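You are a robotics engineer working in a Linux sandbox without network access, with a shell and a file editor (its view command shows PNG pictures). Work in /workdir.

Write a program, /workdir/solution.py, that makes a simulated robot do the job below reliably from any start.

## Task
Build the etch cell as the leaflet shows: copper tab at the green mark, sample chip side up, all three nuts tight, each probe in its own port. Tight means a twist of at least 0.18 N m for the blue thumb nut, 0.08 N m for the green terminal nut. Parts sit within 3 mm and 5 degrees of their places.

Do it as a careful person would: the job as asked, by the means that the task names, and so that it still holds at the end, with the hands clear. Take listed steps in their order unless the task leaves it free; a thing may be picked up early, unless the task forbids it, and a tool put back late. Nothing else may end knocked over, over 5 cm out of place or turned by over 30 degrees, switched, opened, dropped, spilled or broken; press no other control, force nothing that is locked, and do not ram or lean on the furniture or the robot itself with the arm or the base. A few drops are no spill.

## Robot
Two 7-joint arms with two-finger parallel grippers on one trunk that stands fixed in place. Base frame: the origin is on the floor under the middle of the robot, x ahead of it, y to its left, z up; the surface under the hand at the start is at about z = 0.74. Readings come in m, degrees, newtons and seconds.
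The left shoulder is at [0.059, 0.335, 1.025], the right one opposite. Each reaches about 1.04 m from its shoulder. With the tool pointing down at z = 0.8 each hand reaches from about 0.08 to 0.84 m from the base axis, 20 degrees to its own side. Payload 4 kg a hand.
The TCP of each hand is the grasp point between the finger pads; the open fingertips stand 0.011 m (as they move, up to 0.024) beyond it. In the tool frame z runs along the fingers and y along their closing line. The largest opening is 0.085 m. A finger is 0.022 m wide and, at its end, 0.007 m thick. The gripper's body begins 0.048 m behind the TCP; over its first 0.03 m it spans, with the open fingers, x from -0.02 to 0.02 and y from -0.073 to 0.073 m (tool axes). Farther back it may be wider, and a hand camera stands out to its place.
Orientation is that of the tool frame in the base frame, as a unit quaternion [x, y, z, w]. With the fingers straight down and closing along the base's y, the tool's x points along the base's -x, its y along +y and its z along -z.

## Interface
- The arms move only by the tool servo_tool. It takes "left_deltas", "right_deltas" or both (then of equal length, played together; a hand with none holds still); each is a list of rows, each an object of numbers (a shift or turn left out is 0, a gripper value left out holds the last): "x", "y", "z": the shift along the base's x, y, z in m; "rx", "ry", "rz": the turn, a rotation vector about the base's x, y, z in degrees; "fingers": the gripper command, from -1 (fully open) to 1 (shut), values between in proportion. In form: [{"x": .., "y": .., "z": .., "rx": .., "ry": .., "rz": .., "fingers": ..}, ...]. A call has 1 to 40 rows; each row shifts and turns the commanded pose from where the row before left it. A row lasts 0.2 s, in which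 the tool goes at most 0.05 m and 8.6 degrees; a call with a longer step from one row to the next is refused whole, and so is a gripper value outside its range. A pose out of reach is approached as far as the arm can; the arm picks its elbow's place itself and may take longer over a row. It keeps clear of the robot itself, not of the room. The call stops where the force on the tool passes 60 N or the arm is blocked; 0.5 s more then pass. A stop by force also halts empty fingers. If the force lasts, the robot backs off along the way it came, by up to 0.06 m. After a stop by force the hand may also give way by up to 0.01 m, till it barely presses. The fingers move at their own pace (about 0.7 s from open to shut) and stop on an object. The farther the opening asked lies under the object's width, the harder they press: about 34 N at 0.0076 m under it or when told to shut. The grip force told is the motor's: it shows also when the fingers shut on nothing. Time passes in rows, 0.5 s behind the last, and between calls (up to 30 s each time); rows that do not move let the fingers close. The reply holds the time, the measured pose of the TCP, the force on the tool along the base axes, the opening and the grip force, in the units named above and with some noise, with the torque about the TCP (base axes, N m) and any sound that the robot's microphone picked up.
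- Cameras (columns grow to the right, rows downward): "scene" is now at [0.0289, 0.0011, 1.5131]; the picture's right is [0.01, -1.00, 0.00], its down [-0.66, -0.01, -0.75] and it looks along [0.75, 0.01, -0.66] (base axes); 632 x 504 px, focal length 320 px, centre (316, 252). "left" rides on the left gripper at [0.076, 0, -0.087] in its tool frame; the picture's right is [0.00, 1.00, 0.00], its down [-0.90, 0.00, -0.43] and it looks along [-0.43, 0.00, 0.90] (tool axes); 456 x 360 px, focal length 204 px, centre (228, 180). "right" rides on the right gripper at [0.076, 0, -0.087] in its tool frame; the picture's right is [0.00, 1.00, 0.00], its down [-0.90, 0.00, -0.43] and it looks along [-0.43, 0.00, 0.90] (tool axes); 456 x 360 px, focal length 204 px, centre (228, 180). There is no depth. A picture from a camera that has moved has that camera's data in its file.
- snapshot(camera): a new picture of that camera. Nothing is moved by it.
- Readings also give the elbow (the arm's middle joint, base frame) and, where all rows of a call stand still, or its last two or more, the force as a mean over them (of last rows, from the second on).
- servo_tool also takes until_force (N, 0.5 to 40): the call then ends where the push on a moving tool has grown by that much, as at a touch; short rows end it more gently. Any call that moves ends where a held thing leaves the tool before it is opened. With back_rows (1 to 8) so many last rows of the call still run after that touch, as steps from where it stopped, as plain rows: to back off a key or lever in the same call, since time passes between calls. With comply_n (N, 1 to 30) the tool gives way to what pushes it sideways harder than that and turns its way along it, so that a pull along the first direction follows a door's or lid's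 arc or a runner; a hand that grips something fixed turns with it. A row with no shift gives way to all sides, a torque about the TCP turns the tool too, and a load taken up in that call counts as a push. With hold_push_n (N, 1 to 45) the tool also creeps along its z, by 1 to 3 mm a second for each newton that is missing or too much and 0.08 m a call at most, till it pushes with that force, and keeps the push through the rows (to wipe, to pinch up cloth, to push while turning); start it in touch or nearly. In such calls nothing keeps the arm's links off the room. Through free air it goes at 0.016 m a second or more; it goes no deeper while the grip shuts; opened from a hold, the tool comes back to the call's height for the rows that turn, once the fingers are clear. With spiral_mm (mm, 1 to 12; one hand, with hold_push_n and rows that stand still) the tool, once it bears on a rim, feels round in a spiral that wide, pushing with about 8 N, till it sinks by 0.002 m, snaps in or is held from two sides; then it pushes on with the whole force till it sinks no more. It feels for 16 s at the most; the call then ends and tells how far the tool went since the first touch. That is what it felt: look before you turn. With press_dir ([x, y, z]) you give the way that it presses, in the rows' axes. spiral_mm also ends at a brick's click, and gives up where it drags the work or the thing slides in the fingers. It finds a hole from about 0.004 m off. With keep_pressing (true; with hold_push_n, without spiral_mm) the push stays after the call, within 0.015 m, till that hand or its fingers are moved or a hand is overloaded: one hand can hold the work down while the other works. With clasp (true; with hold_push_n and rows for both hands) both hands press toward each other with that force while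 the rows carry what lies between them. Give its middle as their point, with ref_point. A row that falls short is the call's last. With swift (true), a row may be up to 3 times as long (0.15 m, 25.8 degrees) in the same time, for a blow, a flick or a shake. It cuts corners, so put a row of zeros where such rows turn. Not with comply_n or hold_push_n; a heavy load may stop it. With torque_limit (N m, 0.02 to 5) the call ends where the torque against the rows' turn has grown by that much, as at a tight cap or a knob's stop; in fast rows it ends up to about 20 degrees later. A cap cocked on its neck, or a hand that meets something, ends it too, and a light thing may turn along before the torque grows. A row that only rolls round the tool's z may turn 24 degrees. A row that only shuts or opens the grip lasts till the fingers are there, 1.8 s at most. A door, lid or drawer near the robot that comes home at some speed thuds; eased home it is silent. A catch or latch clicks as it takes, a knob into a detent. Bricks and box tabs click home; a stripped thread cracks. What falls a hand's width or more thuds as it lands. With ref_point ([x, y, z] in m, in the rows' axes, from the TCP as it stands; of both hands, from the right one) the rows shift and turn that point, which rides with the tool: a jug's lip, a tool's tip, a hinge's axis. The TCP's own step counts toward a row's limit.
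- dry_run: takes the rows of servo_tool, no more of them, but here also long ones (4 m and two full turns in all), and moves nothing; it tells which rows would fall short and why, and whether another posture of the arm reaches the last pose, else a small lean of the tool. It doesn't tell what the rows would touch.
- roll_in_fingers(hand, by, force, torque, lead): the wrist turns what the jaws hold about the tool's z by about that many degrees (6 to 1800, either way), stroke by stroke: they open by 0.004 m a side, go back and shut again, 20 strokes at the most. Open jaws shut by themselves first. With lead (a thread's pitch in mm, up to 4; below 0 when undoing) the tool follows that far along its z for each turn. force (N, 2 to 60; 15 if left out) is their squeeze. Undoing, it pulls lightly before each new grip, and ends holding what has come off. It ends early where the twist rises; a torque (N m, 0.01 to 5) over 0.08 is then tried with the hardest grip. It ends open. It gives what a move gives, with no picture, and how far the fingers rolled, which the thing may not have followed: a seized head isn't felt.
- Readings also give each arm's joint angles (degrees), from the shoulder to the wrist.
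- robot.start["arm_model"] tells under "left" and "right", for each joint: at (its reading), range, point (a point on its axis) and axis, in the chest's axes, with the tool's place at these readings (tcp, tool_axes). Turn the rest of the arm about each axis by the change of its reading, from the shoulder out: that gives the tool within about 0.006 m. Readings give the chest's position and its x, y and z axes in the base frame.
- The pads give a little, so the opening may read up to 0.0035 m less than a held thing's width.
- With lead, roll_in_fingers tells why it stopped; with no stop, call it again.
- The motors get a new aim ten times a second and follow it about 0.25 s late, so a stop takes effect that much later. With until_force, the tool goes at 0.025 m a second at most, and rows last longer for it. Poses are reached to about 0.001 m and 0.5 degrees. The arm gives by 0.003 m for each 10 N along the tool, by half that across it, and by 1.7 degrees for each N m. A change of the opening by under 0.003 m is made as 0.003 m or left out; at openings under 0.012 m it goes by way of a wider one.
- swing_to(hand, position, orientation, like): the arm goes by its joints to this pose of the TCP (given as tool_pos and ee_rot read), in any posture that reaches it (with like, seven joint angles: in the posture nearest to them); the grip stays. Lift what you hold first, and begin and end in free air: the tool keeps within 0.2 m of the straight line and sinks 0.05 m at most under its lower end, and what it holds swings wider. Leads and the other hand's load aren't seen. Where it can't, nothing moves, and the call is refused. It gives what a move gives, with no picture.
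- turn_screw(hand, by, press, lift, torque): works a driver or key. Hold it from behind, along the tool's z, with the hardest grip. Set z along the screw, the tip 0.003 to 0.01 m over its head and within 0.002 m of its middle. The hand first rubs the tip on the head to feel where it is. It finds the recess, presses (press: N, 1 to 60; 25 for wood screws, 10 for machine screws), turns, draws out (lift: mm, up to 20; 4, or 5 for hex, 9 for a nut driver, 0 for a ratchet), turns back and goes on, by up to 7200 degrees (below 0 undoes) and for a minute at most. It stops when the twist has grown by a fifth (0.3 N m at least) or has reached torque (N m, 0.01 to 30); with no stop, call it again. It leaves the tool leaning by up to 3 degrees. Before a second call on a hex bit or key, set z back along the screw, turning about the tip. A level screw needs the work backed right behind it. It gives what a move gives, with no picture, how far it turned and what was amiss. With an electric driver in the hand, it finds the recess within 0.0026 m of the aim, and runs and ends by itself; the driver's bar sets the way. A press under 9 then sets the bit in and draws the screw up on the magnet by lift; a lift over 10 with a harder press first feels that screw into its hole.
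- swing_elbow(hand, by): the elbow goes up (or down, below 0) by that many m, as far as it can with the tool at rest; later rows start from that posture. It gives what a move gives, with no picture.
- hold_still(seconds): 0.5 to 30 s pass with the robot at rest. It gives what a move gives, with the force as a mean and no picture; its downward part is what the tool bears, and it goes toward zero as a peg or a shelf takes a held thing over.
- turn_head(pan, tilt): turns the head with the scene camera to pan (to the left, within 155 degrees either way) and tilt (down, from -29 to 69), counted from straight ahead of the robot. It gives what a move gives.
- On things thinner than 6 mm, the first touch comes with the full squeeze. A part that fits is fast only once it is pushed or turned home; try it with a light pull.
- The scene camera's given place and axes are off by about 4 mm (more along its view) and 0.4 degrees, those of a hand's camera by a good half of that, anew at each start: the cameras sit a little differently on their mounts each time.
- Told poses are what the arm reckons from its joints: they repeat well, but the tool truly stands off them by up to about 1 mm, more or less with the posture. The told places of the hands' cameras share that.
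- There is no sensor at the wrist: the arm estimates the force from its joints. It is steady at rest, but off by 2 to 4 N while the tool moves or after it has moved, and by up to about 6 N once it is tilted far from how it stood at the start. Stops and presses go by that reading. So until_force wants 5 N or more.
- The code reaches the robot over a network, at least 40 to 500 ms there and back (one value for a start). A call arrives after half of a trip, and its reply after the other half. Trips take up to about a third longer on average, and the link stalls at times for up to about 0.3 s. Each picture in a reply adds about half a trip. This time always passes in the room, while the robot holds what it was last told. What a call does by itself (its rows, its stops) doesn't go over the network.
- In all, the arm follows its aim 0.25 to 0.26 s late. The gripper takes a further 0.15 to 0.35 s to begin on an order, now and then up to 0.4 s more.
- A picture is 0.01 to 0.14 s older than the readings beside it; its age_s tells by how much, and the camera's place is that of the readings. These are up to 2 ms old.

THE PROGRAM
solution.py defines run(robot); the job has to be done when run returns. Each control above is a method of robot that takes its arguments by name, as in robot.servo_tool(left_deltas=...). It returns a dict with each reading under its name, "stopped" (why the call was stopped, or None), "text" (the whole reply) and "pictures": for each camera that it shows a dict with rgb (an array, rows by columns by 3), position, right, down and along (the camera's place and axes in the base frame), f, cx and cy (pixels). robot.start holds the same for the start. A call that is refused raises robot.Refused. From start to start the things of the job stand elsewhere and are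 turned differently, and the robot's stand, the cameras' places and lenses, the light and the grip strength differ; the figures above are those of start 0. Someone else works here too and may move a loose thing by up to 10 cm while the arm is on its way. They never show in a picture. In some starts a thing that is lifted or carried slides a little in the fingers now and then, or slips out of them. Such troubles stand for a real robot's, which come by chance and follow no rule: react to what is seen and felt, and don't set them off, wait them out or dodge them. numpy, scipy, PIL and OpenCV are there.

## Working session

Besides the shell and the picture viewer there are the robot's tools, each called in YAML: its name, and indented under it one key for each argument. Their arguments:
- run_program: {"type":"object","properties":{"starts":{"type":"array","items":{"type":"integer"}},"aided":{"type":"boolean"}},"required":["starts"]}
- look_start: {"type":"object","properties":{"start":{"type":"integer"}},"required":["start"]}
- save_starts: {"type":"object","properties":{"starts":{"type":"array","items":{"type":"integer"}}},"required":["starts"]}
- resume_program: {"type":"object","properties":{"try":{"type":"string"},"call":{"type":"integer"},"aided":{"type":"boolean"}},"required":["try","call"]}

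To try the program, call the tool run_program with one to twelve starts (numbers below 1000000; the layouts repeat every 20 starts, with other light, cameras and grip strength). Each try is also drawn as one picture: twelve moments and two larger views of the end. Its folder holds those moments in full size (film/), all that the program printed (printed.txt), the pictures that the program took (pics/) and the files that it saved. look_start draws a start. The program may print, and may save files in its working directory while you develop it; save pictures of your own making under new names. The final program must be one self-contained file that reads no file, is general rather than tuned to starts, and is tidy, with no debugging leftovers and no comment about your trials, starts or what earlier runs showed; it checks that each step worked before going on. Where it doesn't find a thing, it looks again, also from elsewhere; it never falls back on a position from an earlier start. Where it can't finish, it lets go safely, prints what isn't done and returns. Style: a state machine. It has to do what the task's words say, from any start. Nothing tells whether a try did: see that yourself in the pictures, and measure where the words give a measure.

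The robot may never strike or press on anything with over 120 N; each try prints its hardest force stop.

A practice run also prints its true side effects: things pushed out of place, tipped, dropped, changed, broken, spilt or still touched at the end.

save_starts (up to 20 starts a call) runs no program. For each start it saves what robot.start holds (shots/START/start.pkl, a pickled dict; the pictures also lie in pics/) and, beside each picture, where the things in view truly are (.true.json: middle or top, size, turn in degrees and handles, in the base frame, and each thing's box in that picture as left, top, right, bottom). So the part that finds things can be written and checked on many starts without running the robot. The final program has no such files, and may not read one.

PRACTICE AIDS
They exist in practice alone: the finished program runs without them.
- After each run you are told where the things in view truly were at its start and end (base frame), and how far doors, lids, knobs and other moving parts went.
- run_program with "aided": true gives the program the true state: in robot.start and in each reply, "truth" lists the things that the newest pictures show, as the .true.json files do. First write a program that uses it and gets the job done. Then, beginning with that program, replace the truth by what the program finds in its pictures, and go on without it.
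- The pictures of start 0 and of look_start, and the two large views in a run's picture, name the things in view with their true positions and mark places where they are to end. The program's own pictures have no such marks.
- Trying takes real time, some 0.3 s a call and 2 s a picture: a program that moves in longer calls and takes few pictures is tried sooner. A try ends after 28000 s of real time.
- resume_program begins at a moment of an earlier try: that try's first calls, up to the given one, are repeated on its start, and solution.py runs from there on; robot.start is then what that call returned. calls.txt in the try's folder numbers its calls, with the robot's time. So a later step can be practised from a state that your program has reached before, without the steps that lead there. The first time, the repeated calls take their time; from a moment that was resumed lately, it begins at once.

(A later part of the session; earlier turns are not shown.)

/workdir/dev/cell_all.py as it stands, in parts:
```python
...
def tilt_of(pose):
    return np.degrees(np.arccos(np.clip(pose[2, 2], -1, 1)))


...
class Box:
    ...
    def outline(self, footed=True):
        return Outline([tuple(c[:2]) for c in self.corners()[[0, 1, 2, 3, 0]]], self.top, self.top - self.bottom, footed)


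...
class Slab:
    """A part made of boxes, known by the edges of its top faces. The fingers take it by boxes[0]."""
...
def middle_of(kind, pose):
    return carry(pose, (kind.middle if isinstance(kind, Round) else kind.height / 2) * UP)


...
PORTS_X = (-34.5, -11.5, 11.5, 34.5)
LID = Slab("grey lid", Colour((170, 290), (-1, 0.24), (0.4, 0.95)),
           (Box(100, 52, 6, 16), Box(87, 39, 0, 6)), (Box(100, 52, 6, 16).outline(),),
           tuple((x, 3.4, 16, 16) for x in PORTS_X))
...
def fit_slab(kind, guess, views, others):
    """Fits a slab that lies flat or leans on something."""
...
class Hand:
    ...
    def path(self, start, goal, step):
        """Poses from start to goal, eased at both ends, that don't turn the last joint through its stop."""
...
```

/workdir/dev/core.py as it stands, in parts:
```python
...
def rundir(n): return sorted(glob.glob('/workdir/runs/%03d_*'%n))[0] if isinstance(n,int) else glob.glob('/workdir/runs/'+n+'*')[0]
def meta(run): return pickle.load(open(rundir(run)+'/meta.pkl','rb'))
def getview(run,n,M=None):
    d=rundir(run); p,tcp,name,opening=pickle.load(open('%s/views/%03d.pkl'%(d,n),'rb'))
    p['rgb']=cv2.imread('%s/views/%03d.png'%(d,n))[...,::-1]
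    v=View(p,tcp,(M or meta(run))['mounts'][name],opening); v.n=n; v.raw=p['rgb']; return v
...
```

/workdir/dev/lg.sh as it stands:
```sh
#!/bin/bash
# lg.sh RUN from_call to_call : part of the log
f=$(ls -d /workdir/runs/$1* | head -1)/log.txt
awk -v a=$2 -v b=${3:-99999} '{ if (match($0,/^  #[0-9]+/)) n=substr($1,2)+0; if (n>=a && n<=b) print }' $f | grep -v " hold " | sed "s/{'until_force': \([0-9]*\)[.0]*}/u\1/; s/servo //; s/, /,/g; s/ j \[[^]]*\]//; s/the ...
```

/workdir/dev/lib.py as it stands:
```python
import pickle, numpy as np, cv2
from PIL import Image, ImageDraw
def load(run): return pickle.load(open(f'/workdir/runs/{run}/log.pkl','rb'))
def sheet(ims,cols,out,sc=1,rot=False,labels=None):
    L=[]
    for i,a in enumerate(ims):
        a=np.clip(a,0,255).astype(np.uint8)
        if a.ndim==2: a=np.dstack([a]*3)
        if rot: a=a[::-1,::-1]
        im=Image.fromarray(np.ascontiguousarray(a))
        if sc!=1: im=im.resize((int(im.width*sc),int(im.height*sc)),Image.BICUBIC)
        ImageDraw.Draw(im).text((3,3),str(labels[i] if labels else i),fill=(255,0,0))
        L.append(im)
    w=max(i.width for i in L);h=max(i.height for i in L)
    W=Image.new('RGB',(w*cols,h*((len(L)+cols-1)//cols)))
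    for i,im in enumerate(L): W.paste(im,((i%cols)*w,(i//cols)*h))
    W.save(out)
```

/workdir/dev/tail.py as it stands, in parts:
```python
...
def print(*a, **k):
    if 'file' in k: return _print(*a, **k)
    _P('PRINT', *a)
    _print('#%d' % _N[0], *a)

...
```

View /workdir/pics/a.png

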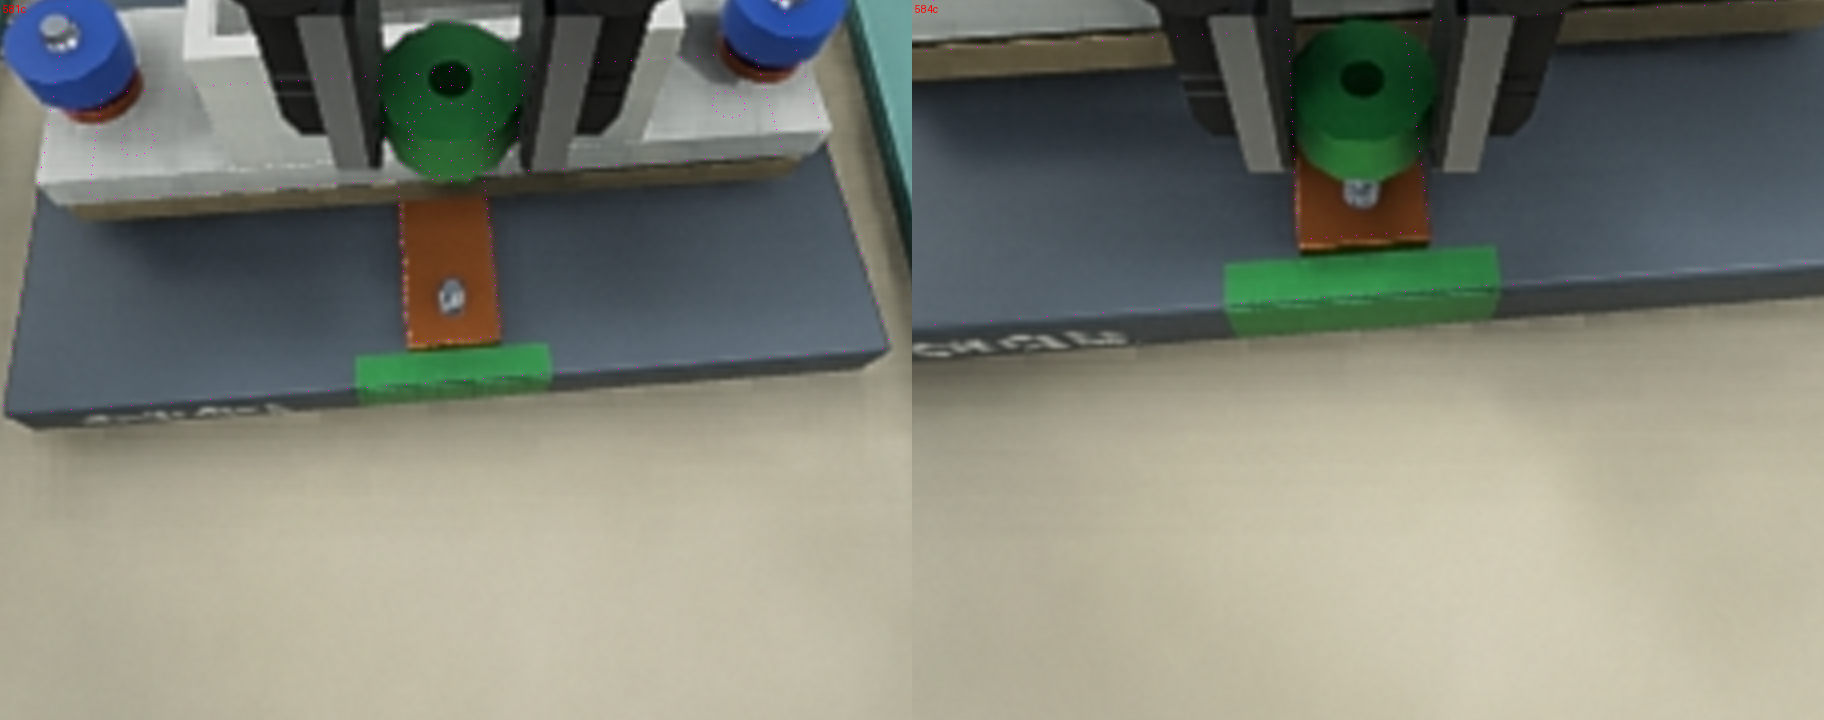

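```bash
cd /workdir/dev; ./lg.sh 028_start163 865 1110 170 | grep -vE "^    (round|edge base|patch|edge)" | awk '/== DRAG/||/== PICK/||/PRINT/||/DROP/||/plan/||/u5|u20/' | head -70; python3 - <<'E'
import pickle,glob,os
for g in sorted(glob.glob('/workdir/runs/028_start163/views/*.tru'),key=lambda g:int(os.path.basename(g)[:-4])):
    k=int(os.path.basename(g)[:-4])
    if 865<k<1110:
        T=[x for x in pickle.load(open(g,'rb')) if 'yellow' in x['name']]
        if T: print(k,T[0]['centre'],T[0]['yaw'],T[0]['tilt'],end=' | ')
E
python3 land.py 028 4 90 2.2 163:880:yellow 163:900:yellow 163:960:yellow 163:1100:yellow 167:1095:yellow 167:1130:yellow 167:1200:yellow 161:1000:reference
```

```text
DROP yellow probe [718.2 -195.1 860.8 y-117.0 t0.7]
PRINT yellow probe: the right hand did not get where it was sent: DEV drop
== PICK yellow probe call 875 real 1745
    plan right spot grip (-21.58 0.00 -58.00 | 0.0 90.0 0.0) take [701.8 -168.8 784.6 y-48.4 t0.0] leave [489.0 1.7 768.6 y-60.0 t0.0]
== DRAG yellow probe call 892 real 1779
  #897 t1597 r n10 u5 pos [714.2,-171.4,776.8] F [-0.8,1.4,3.4] open 0.0 gf 14 STOP stopped in row 10 (right hand): force
  #898 t1600 r n12 u20 pos [694.8,-171.2,776.9] F [1.1,0.3,2.5] open 0.0 gf 10 
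== DRAG yellow probe call 906 real 1820
  #911 t1636 r n11 u5 pos [696.3,-170.5,776.9] F [-1.1,-1.2,1.2] open 0.0 gf 10 STOP stopped in row 10 (right hand): force
  #912 t1639 r n12 u20 pos [677.4,-170.8,776.8] F [0.8,0.8,2.4] open 0.0 gf 10 
== DRAG yellow probe call 920 real 1877
  #925 t1692 r n10 u5 pos [675.6,-171.2,776.9] F [0.2,2.3,1.1] open 0.0 gf 14 
  #926 t1696 r n12 u20 pos [658.0,-172.1,776.9] F [1.6,1.8,2.9] open 0.0 gf 10 
== DRAG yellow probe call 934 real 1934
  #939 t1732 r n10 u5 pos [656.6,-171.8,777.0] F [0.0,1.4,0.5] open 0.0 gf 16 STOP stopped in row 9 (right hand): force
  #940 t1735 r n12 u20 pos [638.2,-172.4,776.8] F [2.6,-0.1,2.2] open 0.0 gf 10 
== DRAG yellow probe call 948 real 1979
  #953 t1775 r n10 u5 pos [641.0,-168.2,777.1] F [0.1,0.3,1.3] open 0.0 gf 15 STOP stopped in row 6 (right hand): force
  #954 t1778 r n12 u20 pos [623.0,-168.3,776.9] F [2.5,1.5,4.9] open 0.0 gf 10 
== DRAG yellow probe call 962 real 2045
  #967 t1831 r n10 u5 pos [621.1,-168.3,777.1] F [-0.8,0.7,3.2] open 0.0 gf 10 
  #968 t1834 r n12 u20 pos [604.3,-167.8,777.0] F [2.7,1.5,5.8] open 0.0 gf 12 
PRINT yellow probe: it does not get any nearer to its seat
PRINT yellow probe: looking for it
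== DRAG yellow probe call 1013 real 2159
  #1018 t1950 r n10 u5 pos [602.3,-169.1,777.0] F [0.0,-0.6,2.1] open 0.0 gf 16 STOP stopped in row 8 (right hand): force
  #1019 t1953 r n12 u20 pos [584.4,-168.8,776.9] F [0.7,0.4,3.6] open 0.0 gf 16 
== DRAG yellow probe call 1027 real 2211
  #1032 t1990 r n10 u5 pos [579.7,-164.8,778.5] F [-1.1,0.0,0.5] open 0.0 gf 16 STOP stopped in row 7 (right hand): force
  #1033 t1993 r n12 u20 pos [560.2,-159.5,777.3] F [0.8,0.7,-0.8] open 0.0 gf 16 
== DRAG yellow probe call 1041 real 2265
  #1046 t2029 r n10 u5 pos [575.5,-164.1,778.3] F [-0.5,-0.2,0.8] open 0.0 gf 16 STOP stopped in row 7 (right hand): force
  #1047 t2032 r n12 u20 pos [556.2,-163.9,777.4] F [0.5,0.3,-0.2] open 0.0 gf 16 
== DRAG yellow probe call 1055 real 2319
  #1060 t2068 r n10 u5 pos [565.6,-163.2,777.0] F [0.0,0.4,3.9] open 0.0 gf 16 STOP stopped in row 8 (right hand): force
  #1061 t2072 r n12 u20 pos [547.6,-163.1,777.0] F [1.7,0.6,3.4] open 0.0 gf 10 
== DRAG yellow probe call 1069 real 2364
  #1074 t2108 r n10 u5 pos [547.5,-163.4,777.3] F [-1.2,1.4,1.0] open 0.0 gf 12 STOP stopped in row 8 (right hand): force
  #1075 t2112 r n12 u20 pos [529.4,-157.8,777.0] F [2.8,0.0,4.0] open 0.0 gf 11 
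PRINT yellow probe: it does not get any nearer to its seat
== PICK yellow probe call 1084 real 2411
    plan right spot grip (-17.58 0.00 -58.00 | 0.0 90.0 0.0) take [525.9 -157.7 764.6 y0.0 t0.0] leave [489.0 1.7 764.6 y-60.0 t0.0]
PRINT yellow probe: the fingers met something on the way down
PRINT SKIP yellow probe
== PICK black probe call 1101 real 2445
    plan right seat grip (-1.21 0.00 -71.83 | 0.0 5.0 0.0) take [761.3 -362.9 821.8 y-164.8 t5.0] leave [653.8 -51.4 874.2 y-89.8 t5.0]
871 [0.712, -0.186, 0.757] 157.0 81 | 874 [0.712, -0.186, 0.757] 157.0 81 | 879 [0.712, -0.186, 0.757] 157.0 81 | 889 [0.733, -0.161, 0.747] -91.0 90 | 892 [0.733, -0.161, 0.747] -91.0 90 | 903 [0.715, -0.161, 0.747] -90.0 90 | 906 [0.715, -0.161, 0.747] -90.0 90 | 917 [0.695, -0.161, 0.747] -90.0 90 | 920 [0.695, -0.161, 0.747] -90.0 90 | 931 [0.676, -0.162, 0.747] -90.0 90 | 934 [0.676, -0.162, 0.747] -90.0 90 | 945 [0.656, -0.163, 0.747] -90.0 90 | 948 [0.656, -0.163, 0.747] -90.0 90 | 959 [0.637, -0.163, 0.747] -90.0 90 | 962 [0.637, -0.163, 0.747] -90.0 90 | 976 [0.618, -0.164, 0.747] -90.0 90 | 979 [0.618, -0.164, 0.747] -90.0 90 | 982 [0.618, -0.164, 0.747] -90.0 90 | 985 [0.618, -0.164, 0.747] -90.0 90 | 990 [0.618, -0.164, 0.747] -90.0 90 | 993 [0.618, -0.164, 0.747] -90.0 90 | 996 [0.618, -0.164, 0.747] -90.0 90 | 999 [0.618, -0.164, 0.747] -90.0 90 | 1003 [0.618, -0.164, 0.747] -90.0 90 | 1006 [0.618, -0.164, 0.747] -90.0 90 | 1010 [0.618, -0.164, 0.747] -90.0 90 | 1013 [0.618, -0.164, 0.747] -90.0 90 | 1024 [0.599, -0.164, 0.747] -90.0 90 | 1027 [0.599, -0.164, 0.747] -90.0 90 | 1038 [0.595, -0.162, 0.747] -90.0 90 | 1041 [0.595, -0.162, 0.747] -90.0 90 | 1052 [0.585, -0.162, 0.747] -90.0 90 | 1055 [0.585, -0.162, 0.747] -90.0 90 | 1066 [0.567, -0.162, 0.747] -90.0 90 | 1069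 [0.567, -0.162, 0.747] -90.0 90 | 1080 [0.547, -0.156, 0.747] -90.0 90 | 1083 [0.547, -0.156, 0.747] -90.0 90 | 1088 [0.547, -0.156, 0.747] -90.0 90 | 1097 [0.547, -0.156, 0.747] -90.0 90 | 1105 [0.547, -0.156, 0.747] -90.0 90 | 163:880:yellow 889 ([0.733, -0.161, 0.747], -91.0, 90) any q0.92 mid [ 714. -164.  748.] axis [-1.   -0.02 -0.03]
163:900:yellow 903 ([0.715, -0.161, 0.747], -90.0, 90) any q0.95 mid [ 696. -164.  750.] axis [-1.    0.    0.01]
163:960:yellow 962 ([0.637, -0.163, 0.747], -90.0, 90) any q0.95 mid [ 618. -165.  750.] axis [-1.    0.02  0.03]
163:1100:yellow 1100 None None
167:1095:yellow 1100 None edge q0.98 mid [508. -24. 802.] axis [-0.47  0.88 -0.  ]
167:1130:yellow 1138 None any q0.94 mid [490.   1. 747.] axis [-0.5   0.87  0.01]
167:1200:yellow 1208 None None
161:1000:reference 1000 ([0.625, -0.033, 0.769], 2.0, 92) any q0.48 mid [ 622. -100.  767.] axis [-0.86  0.52 -0.01]
```

View /workdir/pics/a.png

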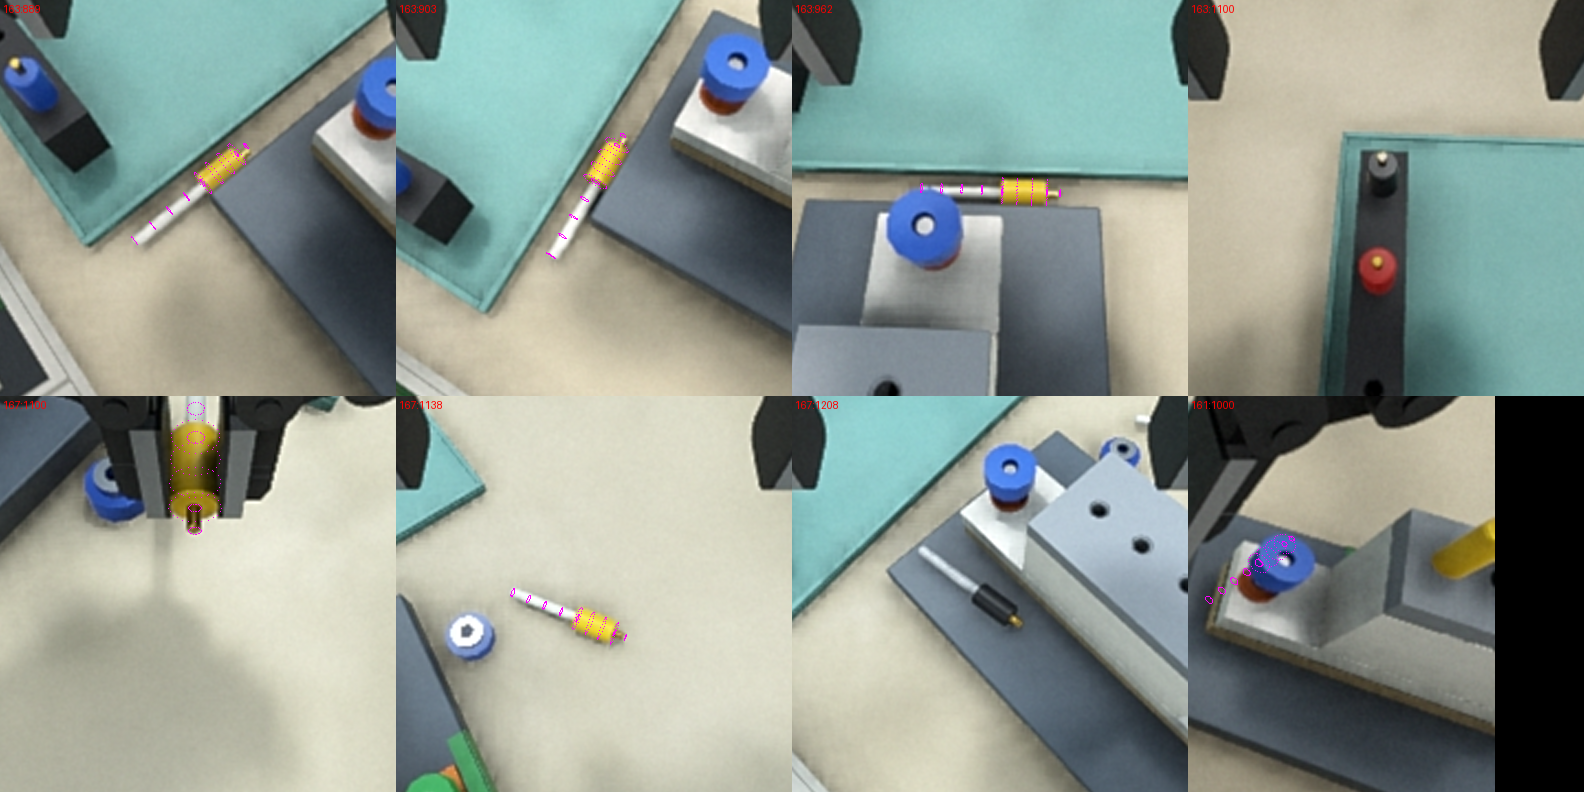

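```bash
cd /workdir/dev; ./lg.sh 028_start163 1076 1095 170 | head -40; echo ----; ./lg.sh 028_start167 940 1180 170 | awk '/== DRAG/||/== PICK/||/PRINT/||/DROP/||/plan/||/u5|u20/||/dry/' | head -90; cat > trk.py <<'E'
import pickle,glob,os,sys
last=None
for g in sorted(glob.glob('/workdir/runs/%s/views/*.tru'%sys.argv[1]),key=lambda g:int(os.path.basename(g)[:-4])):
    k=int(os.path.basename(g)[:-4])
    if int(sys.argv[3])<k<int(sys.argv[4]):
        T=[(x['centre'],x['yaw'],x['tilt']) for x in pickle.load(open(g,'rb')) if sys.argv[2] in x['name']]
        if T and T!=last: print(k,*T,end=' | '); last=T
print()
E
python3 trk.py 028_start167 yellow 880 1180; python3 trk.py 028_start161 reference 900 1100
```

```text
  #1076 t2113 r n5  pos [528.2,-157.6,890.7] F [1.4,-0.3,1.2] open 0.0 gf 12 
PRINT yellow probe: it does not get any nearer to its seat
== RECOVER yellow probe call 1076 real 2387
== NEXT_STEP yellow probe call 1076 real 2387
== LOCATE yellow probe call 1076 real 2387
  #1077 t2115 r n1  pos [528.6,-157.2,890.0] F [1.1,-0.3,1.2] open 85.1 gf 0 
  #1078 t2119 r n16  pos [543.2,-157.9,890.1] F [0.7,-1.3,1.9] open 85.1 gf 0 
  #1081 t2125 r n16  pos [532.6,-149.4,890.1] F [-0.9,0.7,-0.2] open 85.1 gf 0 
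    any yellow probe [1080,1083] q0.96 [583.9 -157.7 747.8 y-180.0 t89.5] d(49.85 1.93 56.78 | 126.7 0.0 -127.8)
== CHOOSE yellow probe call 1083 real 2399
  #1084 dry every row is in reach
== PICK yellow probe call 1084 real 2411
    plan right spot grip (-17.58 0.00 -58.00 | 0.0 90.0 0.0) take [525.9 -157.7 764.6 y0.0 t0.0] leave [489.0 1.7 764.6 y-60.0 t0.0]
  #1085 t2135 r n1  pos [532.6,-149.4,890.2] F [-0.8,0.8,-0.2] open 20.3 gf 0 
  #1086 t2140 r n22  pos [525.7,-157.9,794.5] F [0.7,-0.6,1.1] open 20.3 gf 0 
    patch yellow probe [1088] q0.93 [585.0 -157.4 745.5 y-90.0 t90.0] d(-1.52 0.34 -1.17 | 0.0 -0.0 -0.0)
  #1089 t2144 r n7 u7 pos [526.3,-158.1,769.0] F [-0.6,1.4,-0.1] open 20.3 gf 0 
  #1090 t2146 r n4 u7 pos [526.2,-157.7,768.9] F [-0.2,1.3,0.9] open 20.3 gf 0 STOP stopped in row 4 (right hand): force
PRINT yellow probe: the fingers met something on the way down
== FINISH yellow probe call 1090 real 2424
PRINT SKIP yellow probe
  #1091 t2147 r n1  pos [526.2,-157.3,769.2] F [-0.6,2.0,0.8] open 23.9 gf 0 
  #1092 t2148 r n4 u7 pos [525.6,-158.7,780.7] F [-0.1,1.3,-0.3] open 24.3 gf 0 
  #1093 t2150 r n5  pos [525.4,-159.2,891.2] F [0.2,-0.2,0.2] open 24.3 gf 0 
== NEXT_STEP yellow probe call 1093 real 2430
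== LOCATE black probe call 1093 real 2430
  #1094 t2152 r n1  pos [525.5,-159.0,890.5] F [0.2,0.0,0.2] open 84.7 gf 0 
  #1095 t2159 r n33  pos [768.0,-359.4,905.0] F [-0.9,0.0,-0.4] open 84.7 gf 0 
----
  #941 dry every row is in reach
  #945 t1906 r n10 u5 pos [654.4,-106.9,777.7] F [-4.6,0.7,0.9] open 0.0 gf 31 STOP stopped in row 9 (right hand): force
  #946 t1908 r n12 u20 pos [635.5,-101.7,778.0] F [-1.5,-1.1,1.2] open 0.0 gf 29 
== DRAG yellow probe call 954 real 2468
  #955 dry every row is in reach
  #959 t1949 r n10 u5 pos [634.0,-102.4,777.5] F [-3.4,0.3,2.1] open 0.0 gf 28 STOP stopped in row 10 (right hand): force
  #960 t1952 r n12 u20 pos [615.9,-103.2,777.6] F [-1.0,0.6,2.2] open 0.0 gf 29 
== DRAG yellow probe call 968 real 2525
  #969 dry every row is in reach
  #973 t1994 r n10 u5 pos [615.0,-102.8,777.7] F [-2.8,0.0,1.1] open 0.0 gf 32 STOP stopped in row 10 (right hand): force
  #974 t1997 r n12 u20 pos [596.0,-98.4,777.7] F [-0.9,0.4,2.0] open 0.0 gf 32 
PRINT yellow probe: it does not get any nearer to its seat
== DRAG yellow probe call 982 real 2580
  #983 dry every row is in reach
  #987 t2038 r n11 u5 pos [594.9,-98.5,777.7] F [-2.8,2.1,0.9] open 0.0 gf 31 STOP stopped in row 10 (right hand): force
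  #988 t2040 r n12 u20 pos [576.8,-98.2,777.8] F [-2.1,1.3,3.5] open 0.0 gf 29 
  #997 dry every row is in reach
== PICK yellow probe call 997 real 2618
    plan right seat grip (13.58 0.00 -86.53 | 0.0 -20.0 0.0) take [544.6 -95.5 760.6 y174.8 t70.0] leave [644.2 -0.7 888.7 y-35.2 t20.0]
PRINT yellow probe: looking for it
== DRAG yellow probe call 1050 real 2751
  #1052 dry every row is in reach
  #1056 t2200 l n10 u5 pos [579.2,-93.7,778.5] F [0.5,0.2,0.4] open 0.0 gf 30 STOP stopped in row 8 (left hand): force
  #1057 t2203 l n12 u20 pos [564.5,-107.9,777.3] F [1.3,0.4,-1.6] open 0.0 gf 31 
  #1067 dry every row is in reach
== PICK yellow probe call 1067 real 2824
    plan right spot grip (-17.58 0.00 -65.00 | 0.0 90.0 0.0) take [559.7 -97.3 764.6 y-0.1 t0.0] leave [485.5 7.8 764.6 y-60.0 t0.0]
DROP yellow probe [517.9 -48.7 826.8 y-119.9 t89.9]
PRINT yellow probe: the right hand did not get where it was sent: DEV drop
  #1090 dry every row is in reach
== PICK yellow probe call 1090 real 2880
    plan right spot grip (-17.58 0.00 -58.00 | 0.0 90.0 0.0) take [506.7 -21.8 764.6 y-61.9 t0.0] leave [489.0 1.7 764.6 y-60.0 t0.0]
  #1116 dry every row is in reach
== PICK yellow probe call 1116 real 2936
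    plan right spot grip (-17.58 0.00 -58.00 | 0.0 90.0 0.0) take [489.2 2.7 764.6 y-60.0 t0.0] leave [489.0 1.7 764.6 y-60.0 t0.0]
  #1142 dry every row is in reach
== PICK yellow probe call 1142 real 2990
    plan right spot grip (-17.58 0.00 -58.00 | 0.0 90.0 0.0) take [489.4 3.0 764.6 y-60.1 t0.0] leave [489.0 1.7 764.6 y-60.0 t0.0]
PRINT yellow probe: it does not get any nearer to its seat
PRINT SKIP yellow probe
  #1170 dry every row is in reach
== PICK black probe call 1170 real 3041
    plan right seat grip (2.51 0.00 -72.54 | 0.0 10.0 0.0) take [764.2 -308.7 822.5 y-134.9 t10.0] leave [658.8 17.3 874.7 y-104.9 t10.0]

901 ([0.765, -0.077, 0.747], -15.0, 90) | 915 ([0.764, -0.076, 0.802], -15.0, 90) | 918 ([0.49, -0.019, 0.772], 0.0, 90) | 927 ([0.49, -0.019, 0.747], 0.0, 90) | 941 ([0.49, -0.019, 0.802], -1.0, 90) | 947 ([0.622, -0.035, 0.769], -5.0, 92) | 973 ([0.625, -0.033, 0.769], 2.0, 92) | 1071 ([0.626, -0.051, 0.769], 2.0, 91) | 1085 ([0.631, -0.071, 0.768], 1.0, 91) | 
```

```bash
cd /workdir/dev; ./lg.sh 028_start161 975 1100 170 | awk '/^==/||/PRINT/||/DROP/||/plan/||/u5|u20/||/dry/||/any/' | head -70
```

```text
== NEXT_STEP blue probe call 996 real 1861
== LOCATE blue probe call 996 real 1861
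    any blue probe [1000,1003] q0.00 [693.0 -241.7 807.7 y179.4 t94.3] d(-70.62 -12.08 57.69 | -1.3 94.3 1.5)
== SEARCH blue probe call 1003 real 1872
PRINT blue probe: looking for it
    any blue probe [1000] q0.48 [669.9 -128.8 767.7 y-32.1 t90.4] d(11.34 -17.44 33.72 | -110.0 30.8 109.3)
    any blue probe [1003,1000] q0.54 [707.5 -147.1 829.3 y-39.9 t104.0] d(12.82 -19.89 35.31 | -118.0 42.8 92.2)
    any blue probe [1000] q0.67 [730.3 -151.3 851.6 y-31.6 t104.0] d(50.36 -30.81 57.61 | -123.6 35.0 96.5)
    any blue probe [1010,1007] q0.74 [625.0 2.5 769.5 y90.0 t90.1] d(-14.54 52.35 70.46 | 69.4 69.3 -69.3)
    any blue probe [1007] q0.69 [821.9 122.8 741.4 y-147.0 t89.1] d(99.73 18.73 42.39 | 107.6 31.9 -109.2)
    any blue probe [1007] q0.82 [747.2 -136.5 801.4 y-15.0 t90.4] d(41.68 -13.22 67.42 | -119.7 15.8 118.8)
== LOCATE blue probe call 1016 real 1888
    any blue probe [1023,1020] q0.50 [634.0 -70.2 807.1 y-52.0 t82.1] d(-59.06 51.83 62.11 | 37.1 76.0 -42.6)
== SEARCH blue probe call 1023 real 1899
PRINT blue probe: looking for it
    any blue probe [1020] q0.22 [852.2 -210.7 752.3 y82.0 t91.4] d(9.40 57.07 53.32 | 74.8 67.3 -72.9)
    any blue probe [1020] q0.39 [697.3 -123.1 773.2 y180.0 t89.0] d(32.49 1.56 39.24 | -126.1 0.0 128.4)
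    any blue probe [1020] q0.71 [740.7 28.4 856.5 y-5.0 t98.7] d(55.15 -3.49 62.55 | -134.0 5.8 115.2)
    any blue probe [1023,1020] q0.72 [648.0 -61.9 815.3 y-70.0 t87.6] d(-37.97 50.69 21.29 | 53.0 75.6 -55.2)
    any blue probe [1023,1020] q0.61 [709.1 -78.0 811.5 y-138.5 t84.4] d(37.57 21.99 17.50 | 97.3 36.9 -107.4)
    any blue probe [1030,1027] q0.55 [668.8 -87.6 764.5 y141.9 t82.3] d(35.22 -29.10 65.49 | -97.2 33.7 111.2)
    any blue probe [1030] q0.44 [921.4 -319.8 718.1 y132.0 t83.6] d(60.30 -54.79 19.12 | -92.4 41.2 103.4)
    any blue probe [1027] q0.62 [622.5 -6.7 867.9 y86.5 t86.3] d(-20.28 -60.88 73.91 | -64.0 68.2 68.3)
    any blue probe [1030,1027] q0.66 [611.9 -120.1 812.7 y6.5 t84.5] d(-31.07 -26.86 18.72 | -4.9 84.4 5.3)
    any blue probe [1027] q0.69 [682.8 -94.1 861.6 y166.5 t85.2] d(58.24 -24.33 67.61 | -114.8 13.6 124.7)
    any blue probe [1030,1027] q0.66 [611.9 -120.1 812.9 y6.5 t84.5] d(-49.60 -5.97 18.89 | -4.8 84.4 5.3)
    any blue probe [1036] q0.63 [712.6 -728.0 819.6 y94.4 t86.9] d(8.74 -83.00 25.59 | -69.7 65.2 73.6)
    any blue probe [1027] q0.74 [611.2 10.4 798.2 y93.5 t92.0] d(-10.08 62.12 64.20 | 68.1 72.4 -65.8)
    any blue probe [1027] q0.61 [569.0 -0.3 814.7 y132.0 t94.8] d(-20.07 29.42 20.66 | 39.5 88.6 -36.3)
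    any blue probe [1030,1041,1027] q0.88 [623.6 3.3 773.9 y91.4 t91.2] d(-7.21 57.08 74.95 | 69.2 70.8 -67.7)
== LOCATE blue probe call 1050 real 1939
    any blue probe [1058,1055] q0.90 [626.9 3.2 766.6 y-91.5 t86.2] d(2.02 55.88 49.84 | 67.6 65.7 -72.2)
== CHOOSE blue probe call 1058 real 1951
== DRAG blue probe call 1058 real 2011
  #1059 dry every row is in reach
  #1063 t1859 r n10 u5 pos [618.1,-54.3,798.7] F [-0.4,-0.4,5.2] open 0.0 gf 22 
  #1064 t1862 r n12 u20 pos [618.7,-70.0,798.1] F [0.2,3.2,6.5] open 0.0 gf 22 
PRINT blue probe: the right hand did not get where it was sent: it fell short
== RECOVER blue probe call 1065 real 2061
== NEXT_STEP blue probe call 1067 real 2063
== LOCATE blue probe call 1067 real 2063
    any blue probe [1074,1071] q0.95 [623.1 -13.6 769.3 y-86.6 t89.5] d(-2.28 52.99 54.94 | 66.5 70.5 -67.0)
== CHOOSE blue probe call 1074 real 2070
== DRAG blue probe call 1074 real 2123
  #1075 dry every row is in reach
  #1079 t1917 r n11 u5 pos [616.4,-71.8,798.2] F [0.0,-0.8,3.0] open 0.0 gf 22 STOP stopped in row 11 (right hand): force
  #1080 t1920 r n12 u20 pos [621.3,-91.2,798.0] F [-1.6,1.3,3.1] open 0.0 gf 22 
PRINT blue probe: it does not get any nearer to its seat
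== FINISH blue probe call 1081 real 2173
PRINT SKIP blue probe
== NEXT_STEP blue probe call 1081 real 2173
== LOCATE red probe call 1081 real 2173
== CHOOSE red probe call 1088 real 2186
  #1089 dry every row is in reach
== PICK red probe call 1089 real 2187
    plan right seat grip (-2.41 0.00 -71.67 | 0.0 10.0 0.0) take [761.5 -318.6 821.7 y-135.0 t10.0] leave [666.2 3.4 873.7 y-105.0 t10.0]
== ALIGN red probe call 1099 real 2202
```

```bash
cd /workdir/dev; cat core.py | head -60; cat mock.py | head -60; cat > ol.py <<'E'
from core import *
OVER=Slab("grey lid", LID.colour, (Box(100,52,0,10),Box(87,39,10,16)),(Box(100,52,0,10).outline(),Box(87,39,10,16).outline(footed=False)),tuple((x,3.4,16,16) for x in PORTS_X))
OVER2=Slab("grey lid", LID.colour, (Box(100,52,0,10),Box(87,39,10,16)),(Box(100,52,0,10).outline(),Box(87,39,10,16).outline()),tuple((x,3.4,16,16) for x in PORTS_X))
for run in sys.argv[1:]:
    M=meta(run); seen=set()
    for name,k,ns,G,P,q in M['fits']:
        if k=='grey lid' and len(ns)==2 and tuple(ns) not in seen:
            best=max((f for f in M['fits'] if f[1]==k and list(f[2])==list(ns)),key=lambda f:f[5])
            seen.add(tuple(ns))
            f=rundir(run)+'/views/%03d.tru'%ns[0]
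            T=[t for t in (pickle.load(open(f,'rb')) if os.path.exists(f) else []) if 'lid' in t['name']]
            if best[5]<.4: continue
            vs=[getview(run,n,M) for n in ns]; g=best[4]
            r=[fit_slab(K,g,vs,[]) for K in (LID,OVER,OVER2)]
            print(run,ns,T and (T[0]['centre'],T[0]['tilt']),' '.join('q%.2f z%.1f t%.0f'%(x.quality,middle_of(LID,x.pose)[2],tilt_of(x.pose)) for x in r))
E
python3 ol.py 028_start171 028_start177 028_start161 028_start165 028_start169 026_start143 026_start149 024_start125 2>&1 | tail -70
```

```text
import os,glob
os.environ['OMP_NUM_THREADS']='1'
exec(compile(''.join(open(f).read() for f in sorted(glob.glob('/workdir/src/*.py'))),'/workdir/dev/cell_all.py','exec'))
open('/workdir/dev/cell_all.py','w').write(''.join(open(f).read() for f in sorted(glob.glob('/workdir/src/*.py'))))
import pickle,json,time
from lib import sheet,load
np.set_printoptions(precision=2,suppress=True,linewidth=200)
def overlay(view,items,sc=2):
    im=cv2.resize(view.rgb,None,fx=sc,fy=sc,interpolation=cv2.INTER_CUBIC).clip(0,255).astype(np.uint8).copy()
    for kind,pose in items:
        if pose is None: continue
        P=edge_samples(kind)[0] if isinstance(kind,Slab) else kind.hull()
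        for u in (view.project(carry(pose,P))+.5)*sc-.5:
            if 0<=u[0]<im.shape[1]-1 and 0<=u[1]<im.shape[0]-1: im[int(round(u[1])),int(round(u[0]))]=(255,0,255)
    return im
def ps(T): return 'None' if T is None else '[%.1f %.1f %.1f yaw %.1f tilt %.1f]'%(*T[:3,3],yaw_of(T),tilt_of(T))

import sys
def rundir(n): return sorted(glob.glob('/workdir/runs/%03d_*'%n))[0] if isinstance(n,int) else glob.glob('/workdir/runs/'+n+'*')[0]
def meta(run): return pickle.load(open(rundir(run)+'/meta.pkl','rb'))
def getview(run,n,M=None):
    d=rundir(run); p,tcp,name,opening=pickle.load(open('%s/views/%03d.pkl'%(d,n),'rb'))
    p['rgb']=cv2.imread('%s/views/%03d.png'%(d,n))[...,::-1]
    v=View(p,tcp,(M or meta(run))['mounts'][name],opening); v.n=n; v.raw=p['rgb']; return v
KINDS={k.name:k for k in [BASE,PLATE_TRAY,CELL_TRAY,LEAFLET]+[s.kind for s in STEPS]}
import os,glob,sys,json,time
os.environ['OMP_NUM_THREADS']='1'
import __main__
src=''.join(open(f).read() for f in sorted(glob.glob('/workdir/src/*.py')))+open('/workdir/dev/tail.py').read()
open('/workdir/dev/cell_all.py','w').write(src)
G=__main__.__dict__
exec(compile(src,'/workdir/dev/cell_all.py','exec'),G)
G['_LOG']=open('/dev/null','w')
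import pickle,numpy as np
np.set_printoptions(precision=2,suppress=True,linewidth=200)
def loadjob(path):
    path=[f for f in glob.glob('/workdir/runs/'+path) if not f.endswith('.r')][0]
    class R: start=pickle.load(open(path+'.r','rb'))
    link=G['Link'](R); job=G['_load'](path,link)
    G['Hand'].can_follow=lambda s,p:True; G['Job'].use=lambda s,h:setattr(s,'hand',h); job.__dict__={**dict(fumbles=0,drags=0,doubted=None),**job.__dict__}
    return job
G['loadjob']=loadjob
028_start171 [586, 589] ([0.595, -0.233, 0.756], 0) q0.87 z756.4 t0 q0.41 z762.2 t1 q0.41 z762.2 t1
028_start171 [605, 608] ([0.579, -0.124, 0.769], 180) q0.78 z768.7 t13 q0.83 z768.8 t0 q0.84 z768.3 t0
028_start171 [612, 615] ([0.579, -0.124, 0.769], 180) q0.77 z767.0 t5 q0.90 z769.3 t1 q0.85 z769.3 t1
028_start171 [643, 646] ([0.643, -0.024, 0.844], 180) q0.77 z840.6 t2 q0.90 z845.6 t2 q0.83 z845.7 t2
028_start177 [613, 616] ([0.595, -0.133, 0.756], 0) q0.47 z801.8 t2 q0.43 z799.3 t13 q0.44 z798.8 t16
028_start177 [644, 647] ([0.595, -0.133, 0.756], 0) q0.61 z811.4 t17 q0.54 z822.0 t46 q0.52 z820.8 t46
028_start177 [651, 654] ([0.595, -0.133, 0.756], 0) q0.91 z755.4 t1 q0.50 z760.1 t5 q0.50 z759.5 t6
028_start177 [659, 662] ([0.595, -0.133, 0.756], 0) q0.92 z755.4 t0 q0.47 z761.1 t2 q0.45 z761.4 t1
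028_start177 [680, 683] ([0.567, -0.036, 0.754], 173) q0.89 z751.6 t11 q0.95 z754.6 t7 q0.94 z754.7 t8
028_start177 [687, 690] ([0.567, -0.036, 0.754], 173) q0.75 z752.1 t13 q0.95 z754.6 t7 q0.88 z754.6 t8
028_start177 [701, 704] ([0.547, -0.035, 0.754], 173) q0.77 z751.5 t11 q0.88 z754.8 t7 q0.85 z754.7 t8
028_start177 [708, 711] ([0.547, -0.035, 0.754], 173) q0.83 z751.0 t13 q0.96 z754.0 t7 q0.88 z754.0 t7
028_start177 [734, 737] [] q0.76 z797.3 t1 q0.82 z805.3 t9 q0.76 z814.0 t40
028_start177 [741, 744] [] q0.56 z770.1 t11 q0.58 z780.8 t34 q0.56 z783.5 t33
028_start177 [748, 751] [] q0.68 z803.8 t23 q0.55 z801.6 t13 q0.63 z805.0 t13
028_start177 [784, 787] [] q0.97 z743.6 t11 q0.98 z748.6 t1 q0.98 z748.7 t1
028_start177 [791, 794] [] q0.57 z794.4 t4 q0.47 z800.1 t5 q0.44 z792.5 t13
028_start177 [798, 801] [] q0.52 z785.4 t0 q0.50 z789.1 t8 q0.46 z789.4 t0
028_start177 [805, 808] [] q0.57 z805.4 t1 q0.56 z810.7 t13 q0.51 z819.7 t27
028_start177 [812, 815] [] q0.86 z746.2 t5 q0.99 z748.9 t1 q0.95 z749.0 t1
028_start161 [659, 662] ([0.595, -0.233, 0.756], 0) q0.85 z756.8 t0 q0.42 z762.5 t1 q0.42 z762.5 t1
028_start161 [679, 682] ([0.6, -0.221, 0.758], 2) q0.96 z757.3 t2 q0.51 z761.9 t2 q0.51 z761.9 t2
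028_start161 [686, 689] ([0.6, -0.221, 0.758], 2) q0.85 z758.0 t3 q0.38 z763.9 t3 q0.39 z763.9 t3
028_start161 [717, 720] ([0.667, -0.028, 0.838], 0) q0.93 z838.6 t0 q0.47 z844.4 t1 q0.46 z844.3 t1
028_start165 [1000, 1003] ([0.595, -0.233, 0.756], 0) q0.92 z756.4 t0 q0.45 z762.1 t2 q0.45 z762.2 t1
028_start165 [1020, 1023] ([0.615, -0.202, 0.758], 3) q0.92 z758.1 t3 q0.46 z764.1 t3 q0.46 z764.1 t3
028_start165 [1027, 1030] ([0.615, -0.202, 0.758], 3) q0.89 z757.9 t3 q0.43 z764.0 t3 q0.43 z763.9 t3
028_start165 [1058, 1061] ([0.644, -0.023, 0.838], 0) q0.95 z837.7 t1 q0.45 z843.6 t2 q0.44 z843.5 t2
028_start169 [708, 711] ([0.595, -0.283, 0.756], 0) q0.86 z756.2 t0 q0.44 z762.0 t1 q0.43 z762.1 t1
028_start169 [728, 731] ([0.637, -0.109, 0.844], 0) q0.97 z843.9 t1 q0.48 z844.2 t13 q0.47 z844.1 t13
028_start169 [736, 739] ([0.637, -0.109, 0.844], 0) q0.91 z844.1 t0 q0.45 z850.0 t1 q0.45 z849.9 t1
028_start169 [767, 770] ([0.65, -0.072, 0.838], 0) q0.95 z838.2 t0 q0.45 z844.3 t0 q0.45 z844.3 t0
026_start143 [685, 688] ([0.595, -0.233, 0.756], 0) q0.89 z757.2 t1 q0.41 z763.0 t1 q0.40 z763.0 t1
026_start143 [705, 708] ([0.611, -0.187, 0.763], 10) q0.93 z763.9 t10 q0.50 z769.6 t10 q0.50 z769.6 t9
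026_start143 [712, 715] ([0.611, -0.187, 0.763], 10) q0.80 z764.5 t10 q0.48 z770.2 t12 q0.44 z775.1 t5
026_start143 [738, 741] ([0.45, 0.0, 0.748], 0) q0.84 z748.8 t1 q0.43 z753.9 t1 q0.43 z754.0 t1
026_start143 [772, 775] ([0.655, -0.038, 0.838], 0) q0.95 z839.3 t0 q0.46 z845.4 t1 q0.45 z845.5 t1
026_start149 [563, 566] ([0.595, -0.283, 0.756], 0) q0.86 z756.0 t1 q0.41 z762.0 t1 q0.40 z762.1 t1
026_start149 [583, 586] ([0.64, -0.108, 0.844], 0) q0.99 z844.0 t0 q0.58 z849.8 t1 q0.44 z844.4 t12
026_start149 [591, 594] ([0.64, -0.108, 0.844], 0) q0.92 z844.4 t0 q0.45 z850.3 t1 q0.45 z850.3 t1
026_start149 [622, 625] ([0.65, -0.072, 0.838], 0) q0.95 z838.2 t0 q0.44 z844.1 t1 q0.44 z844.1 t1
024_start125 [875, 878] ([0.595, -0.233, 0.756], 0) q0.90 z755.7 t0 q0.41 z761.6 t1 q0.40 z761.7 t1
024_start125 [895, 898] ([0.608, -0.177, 0.763], 9) q0.92 z762.8 t9 q0.49 z768.7 t9 q0.50 z768.2 t7
024_start125 [902, 905] ([0.608, -0.177, 0.763], 9) q0.80 z762.5 t9 q0.50 z768.8 t12 q0.48 z768.4 t11
024_start125 [928, 931] ([0.43, 0.0, 0.748], 0) q0.94 z747.7 t0 q0.51 z753.2 t2 q0.51 z753.2 t2
024_start125 [959, 962] ([0.644, -0.023, 0.838], 0) q0.98 z838.6 t0 q0.46 z844.7 t1 q0.46 z844.7 t1
```

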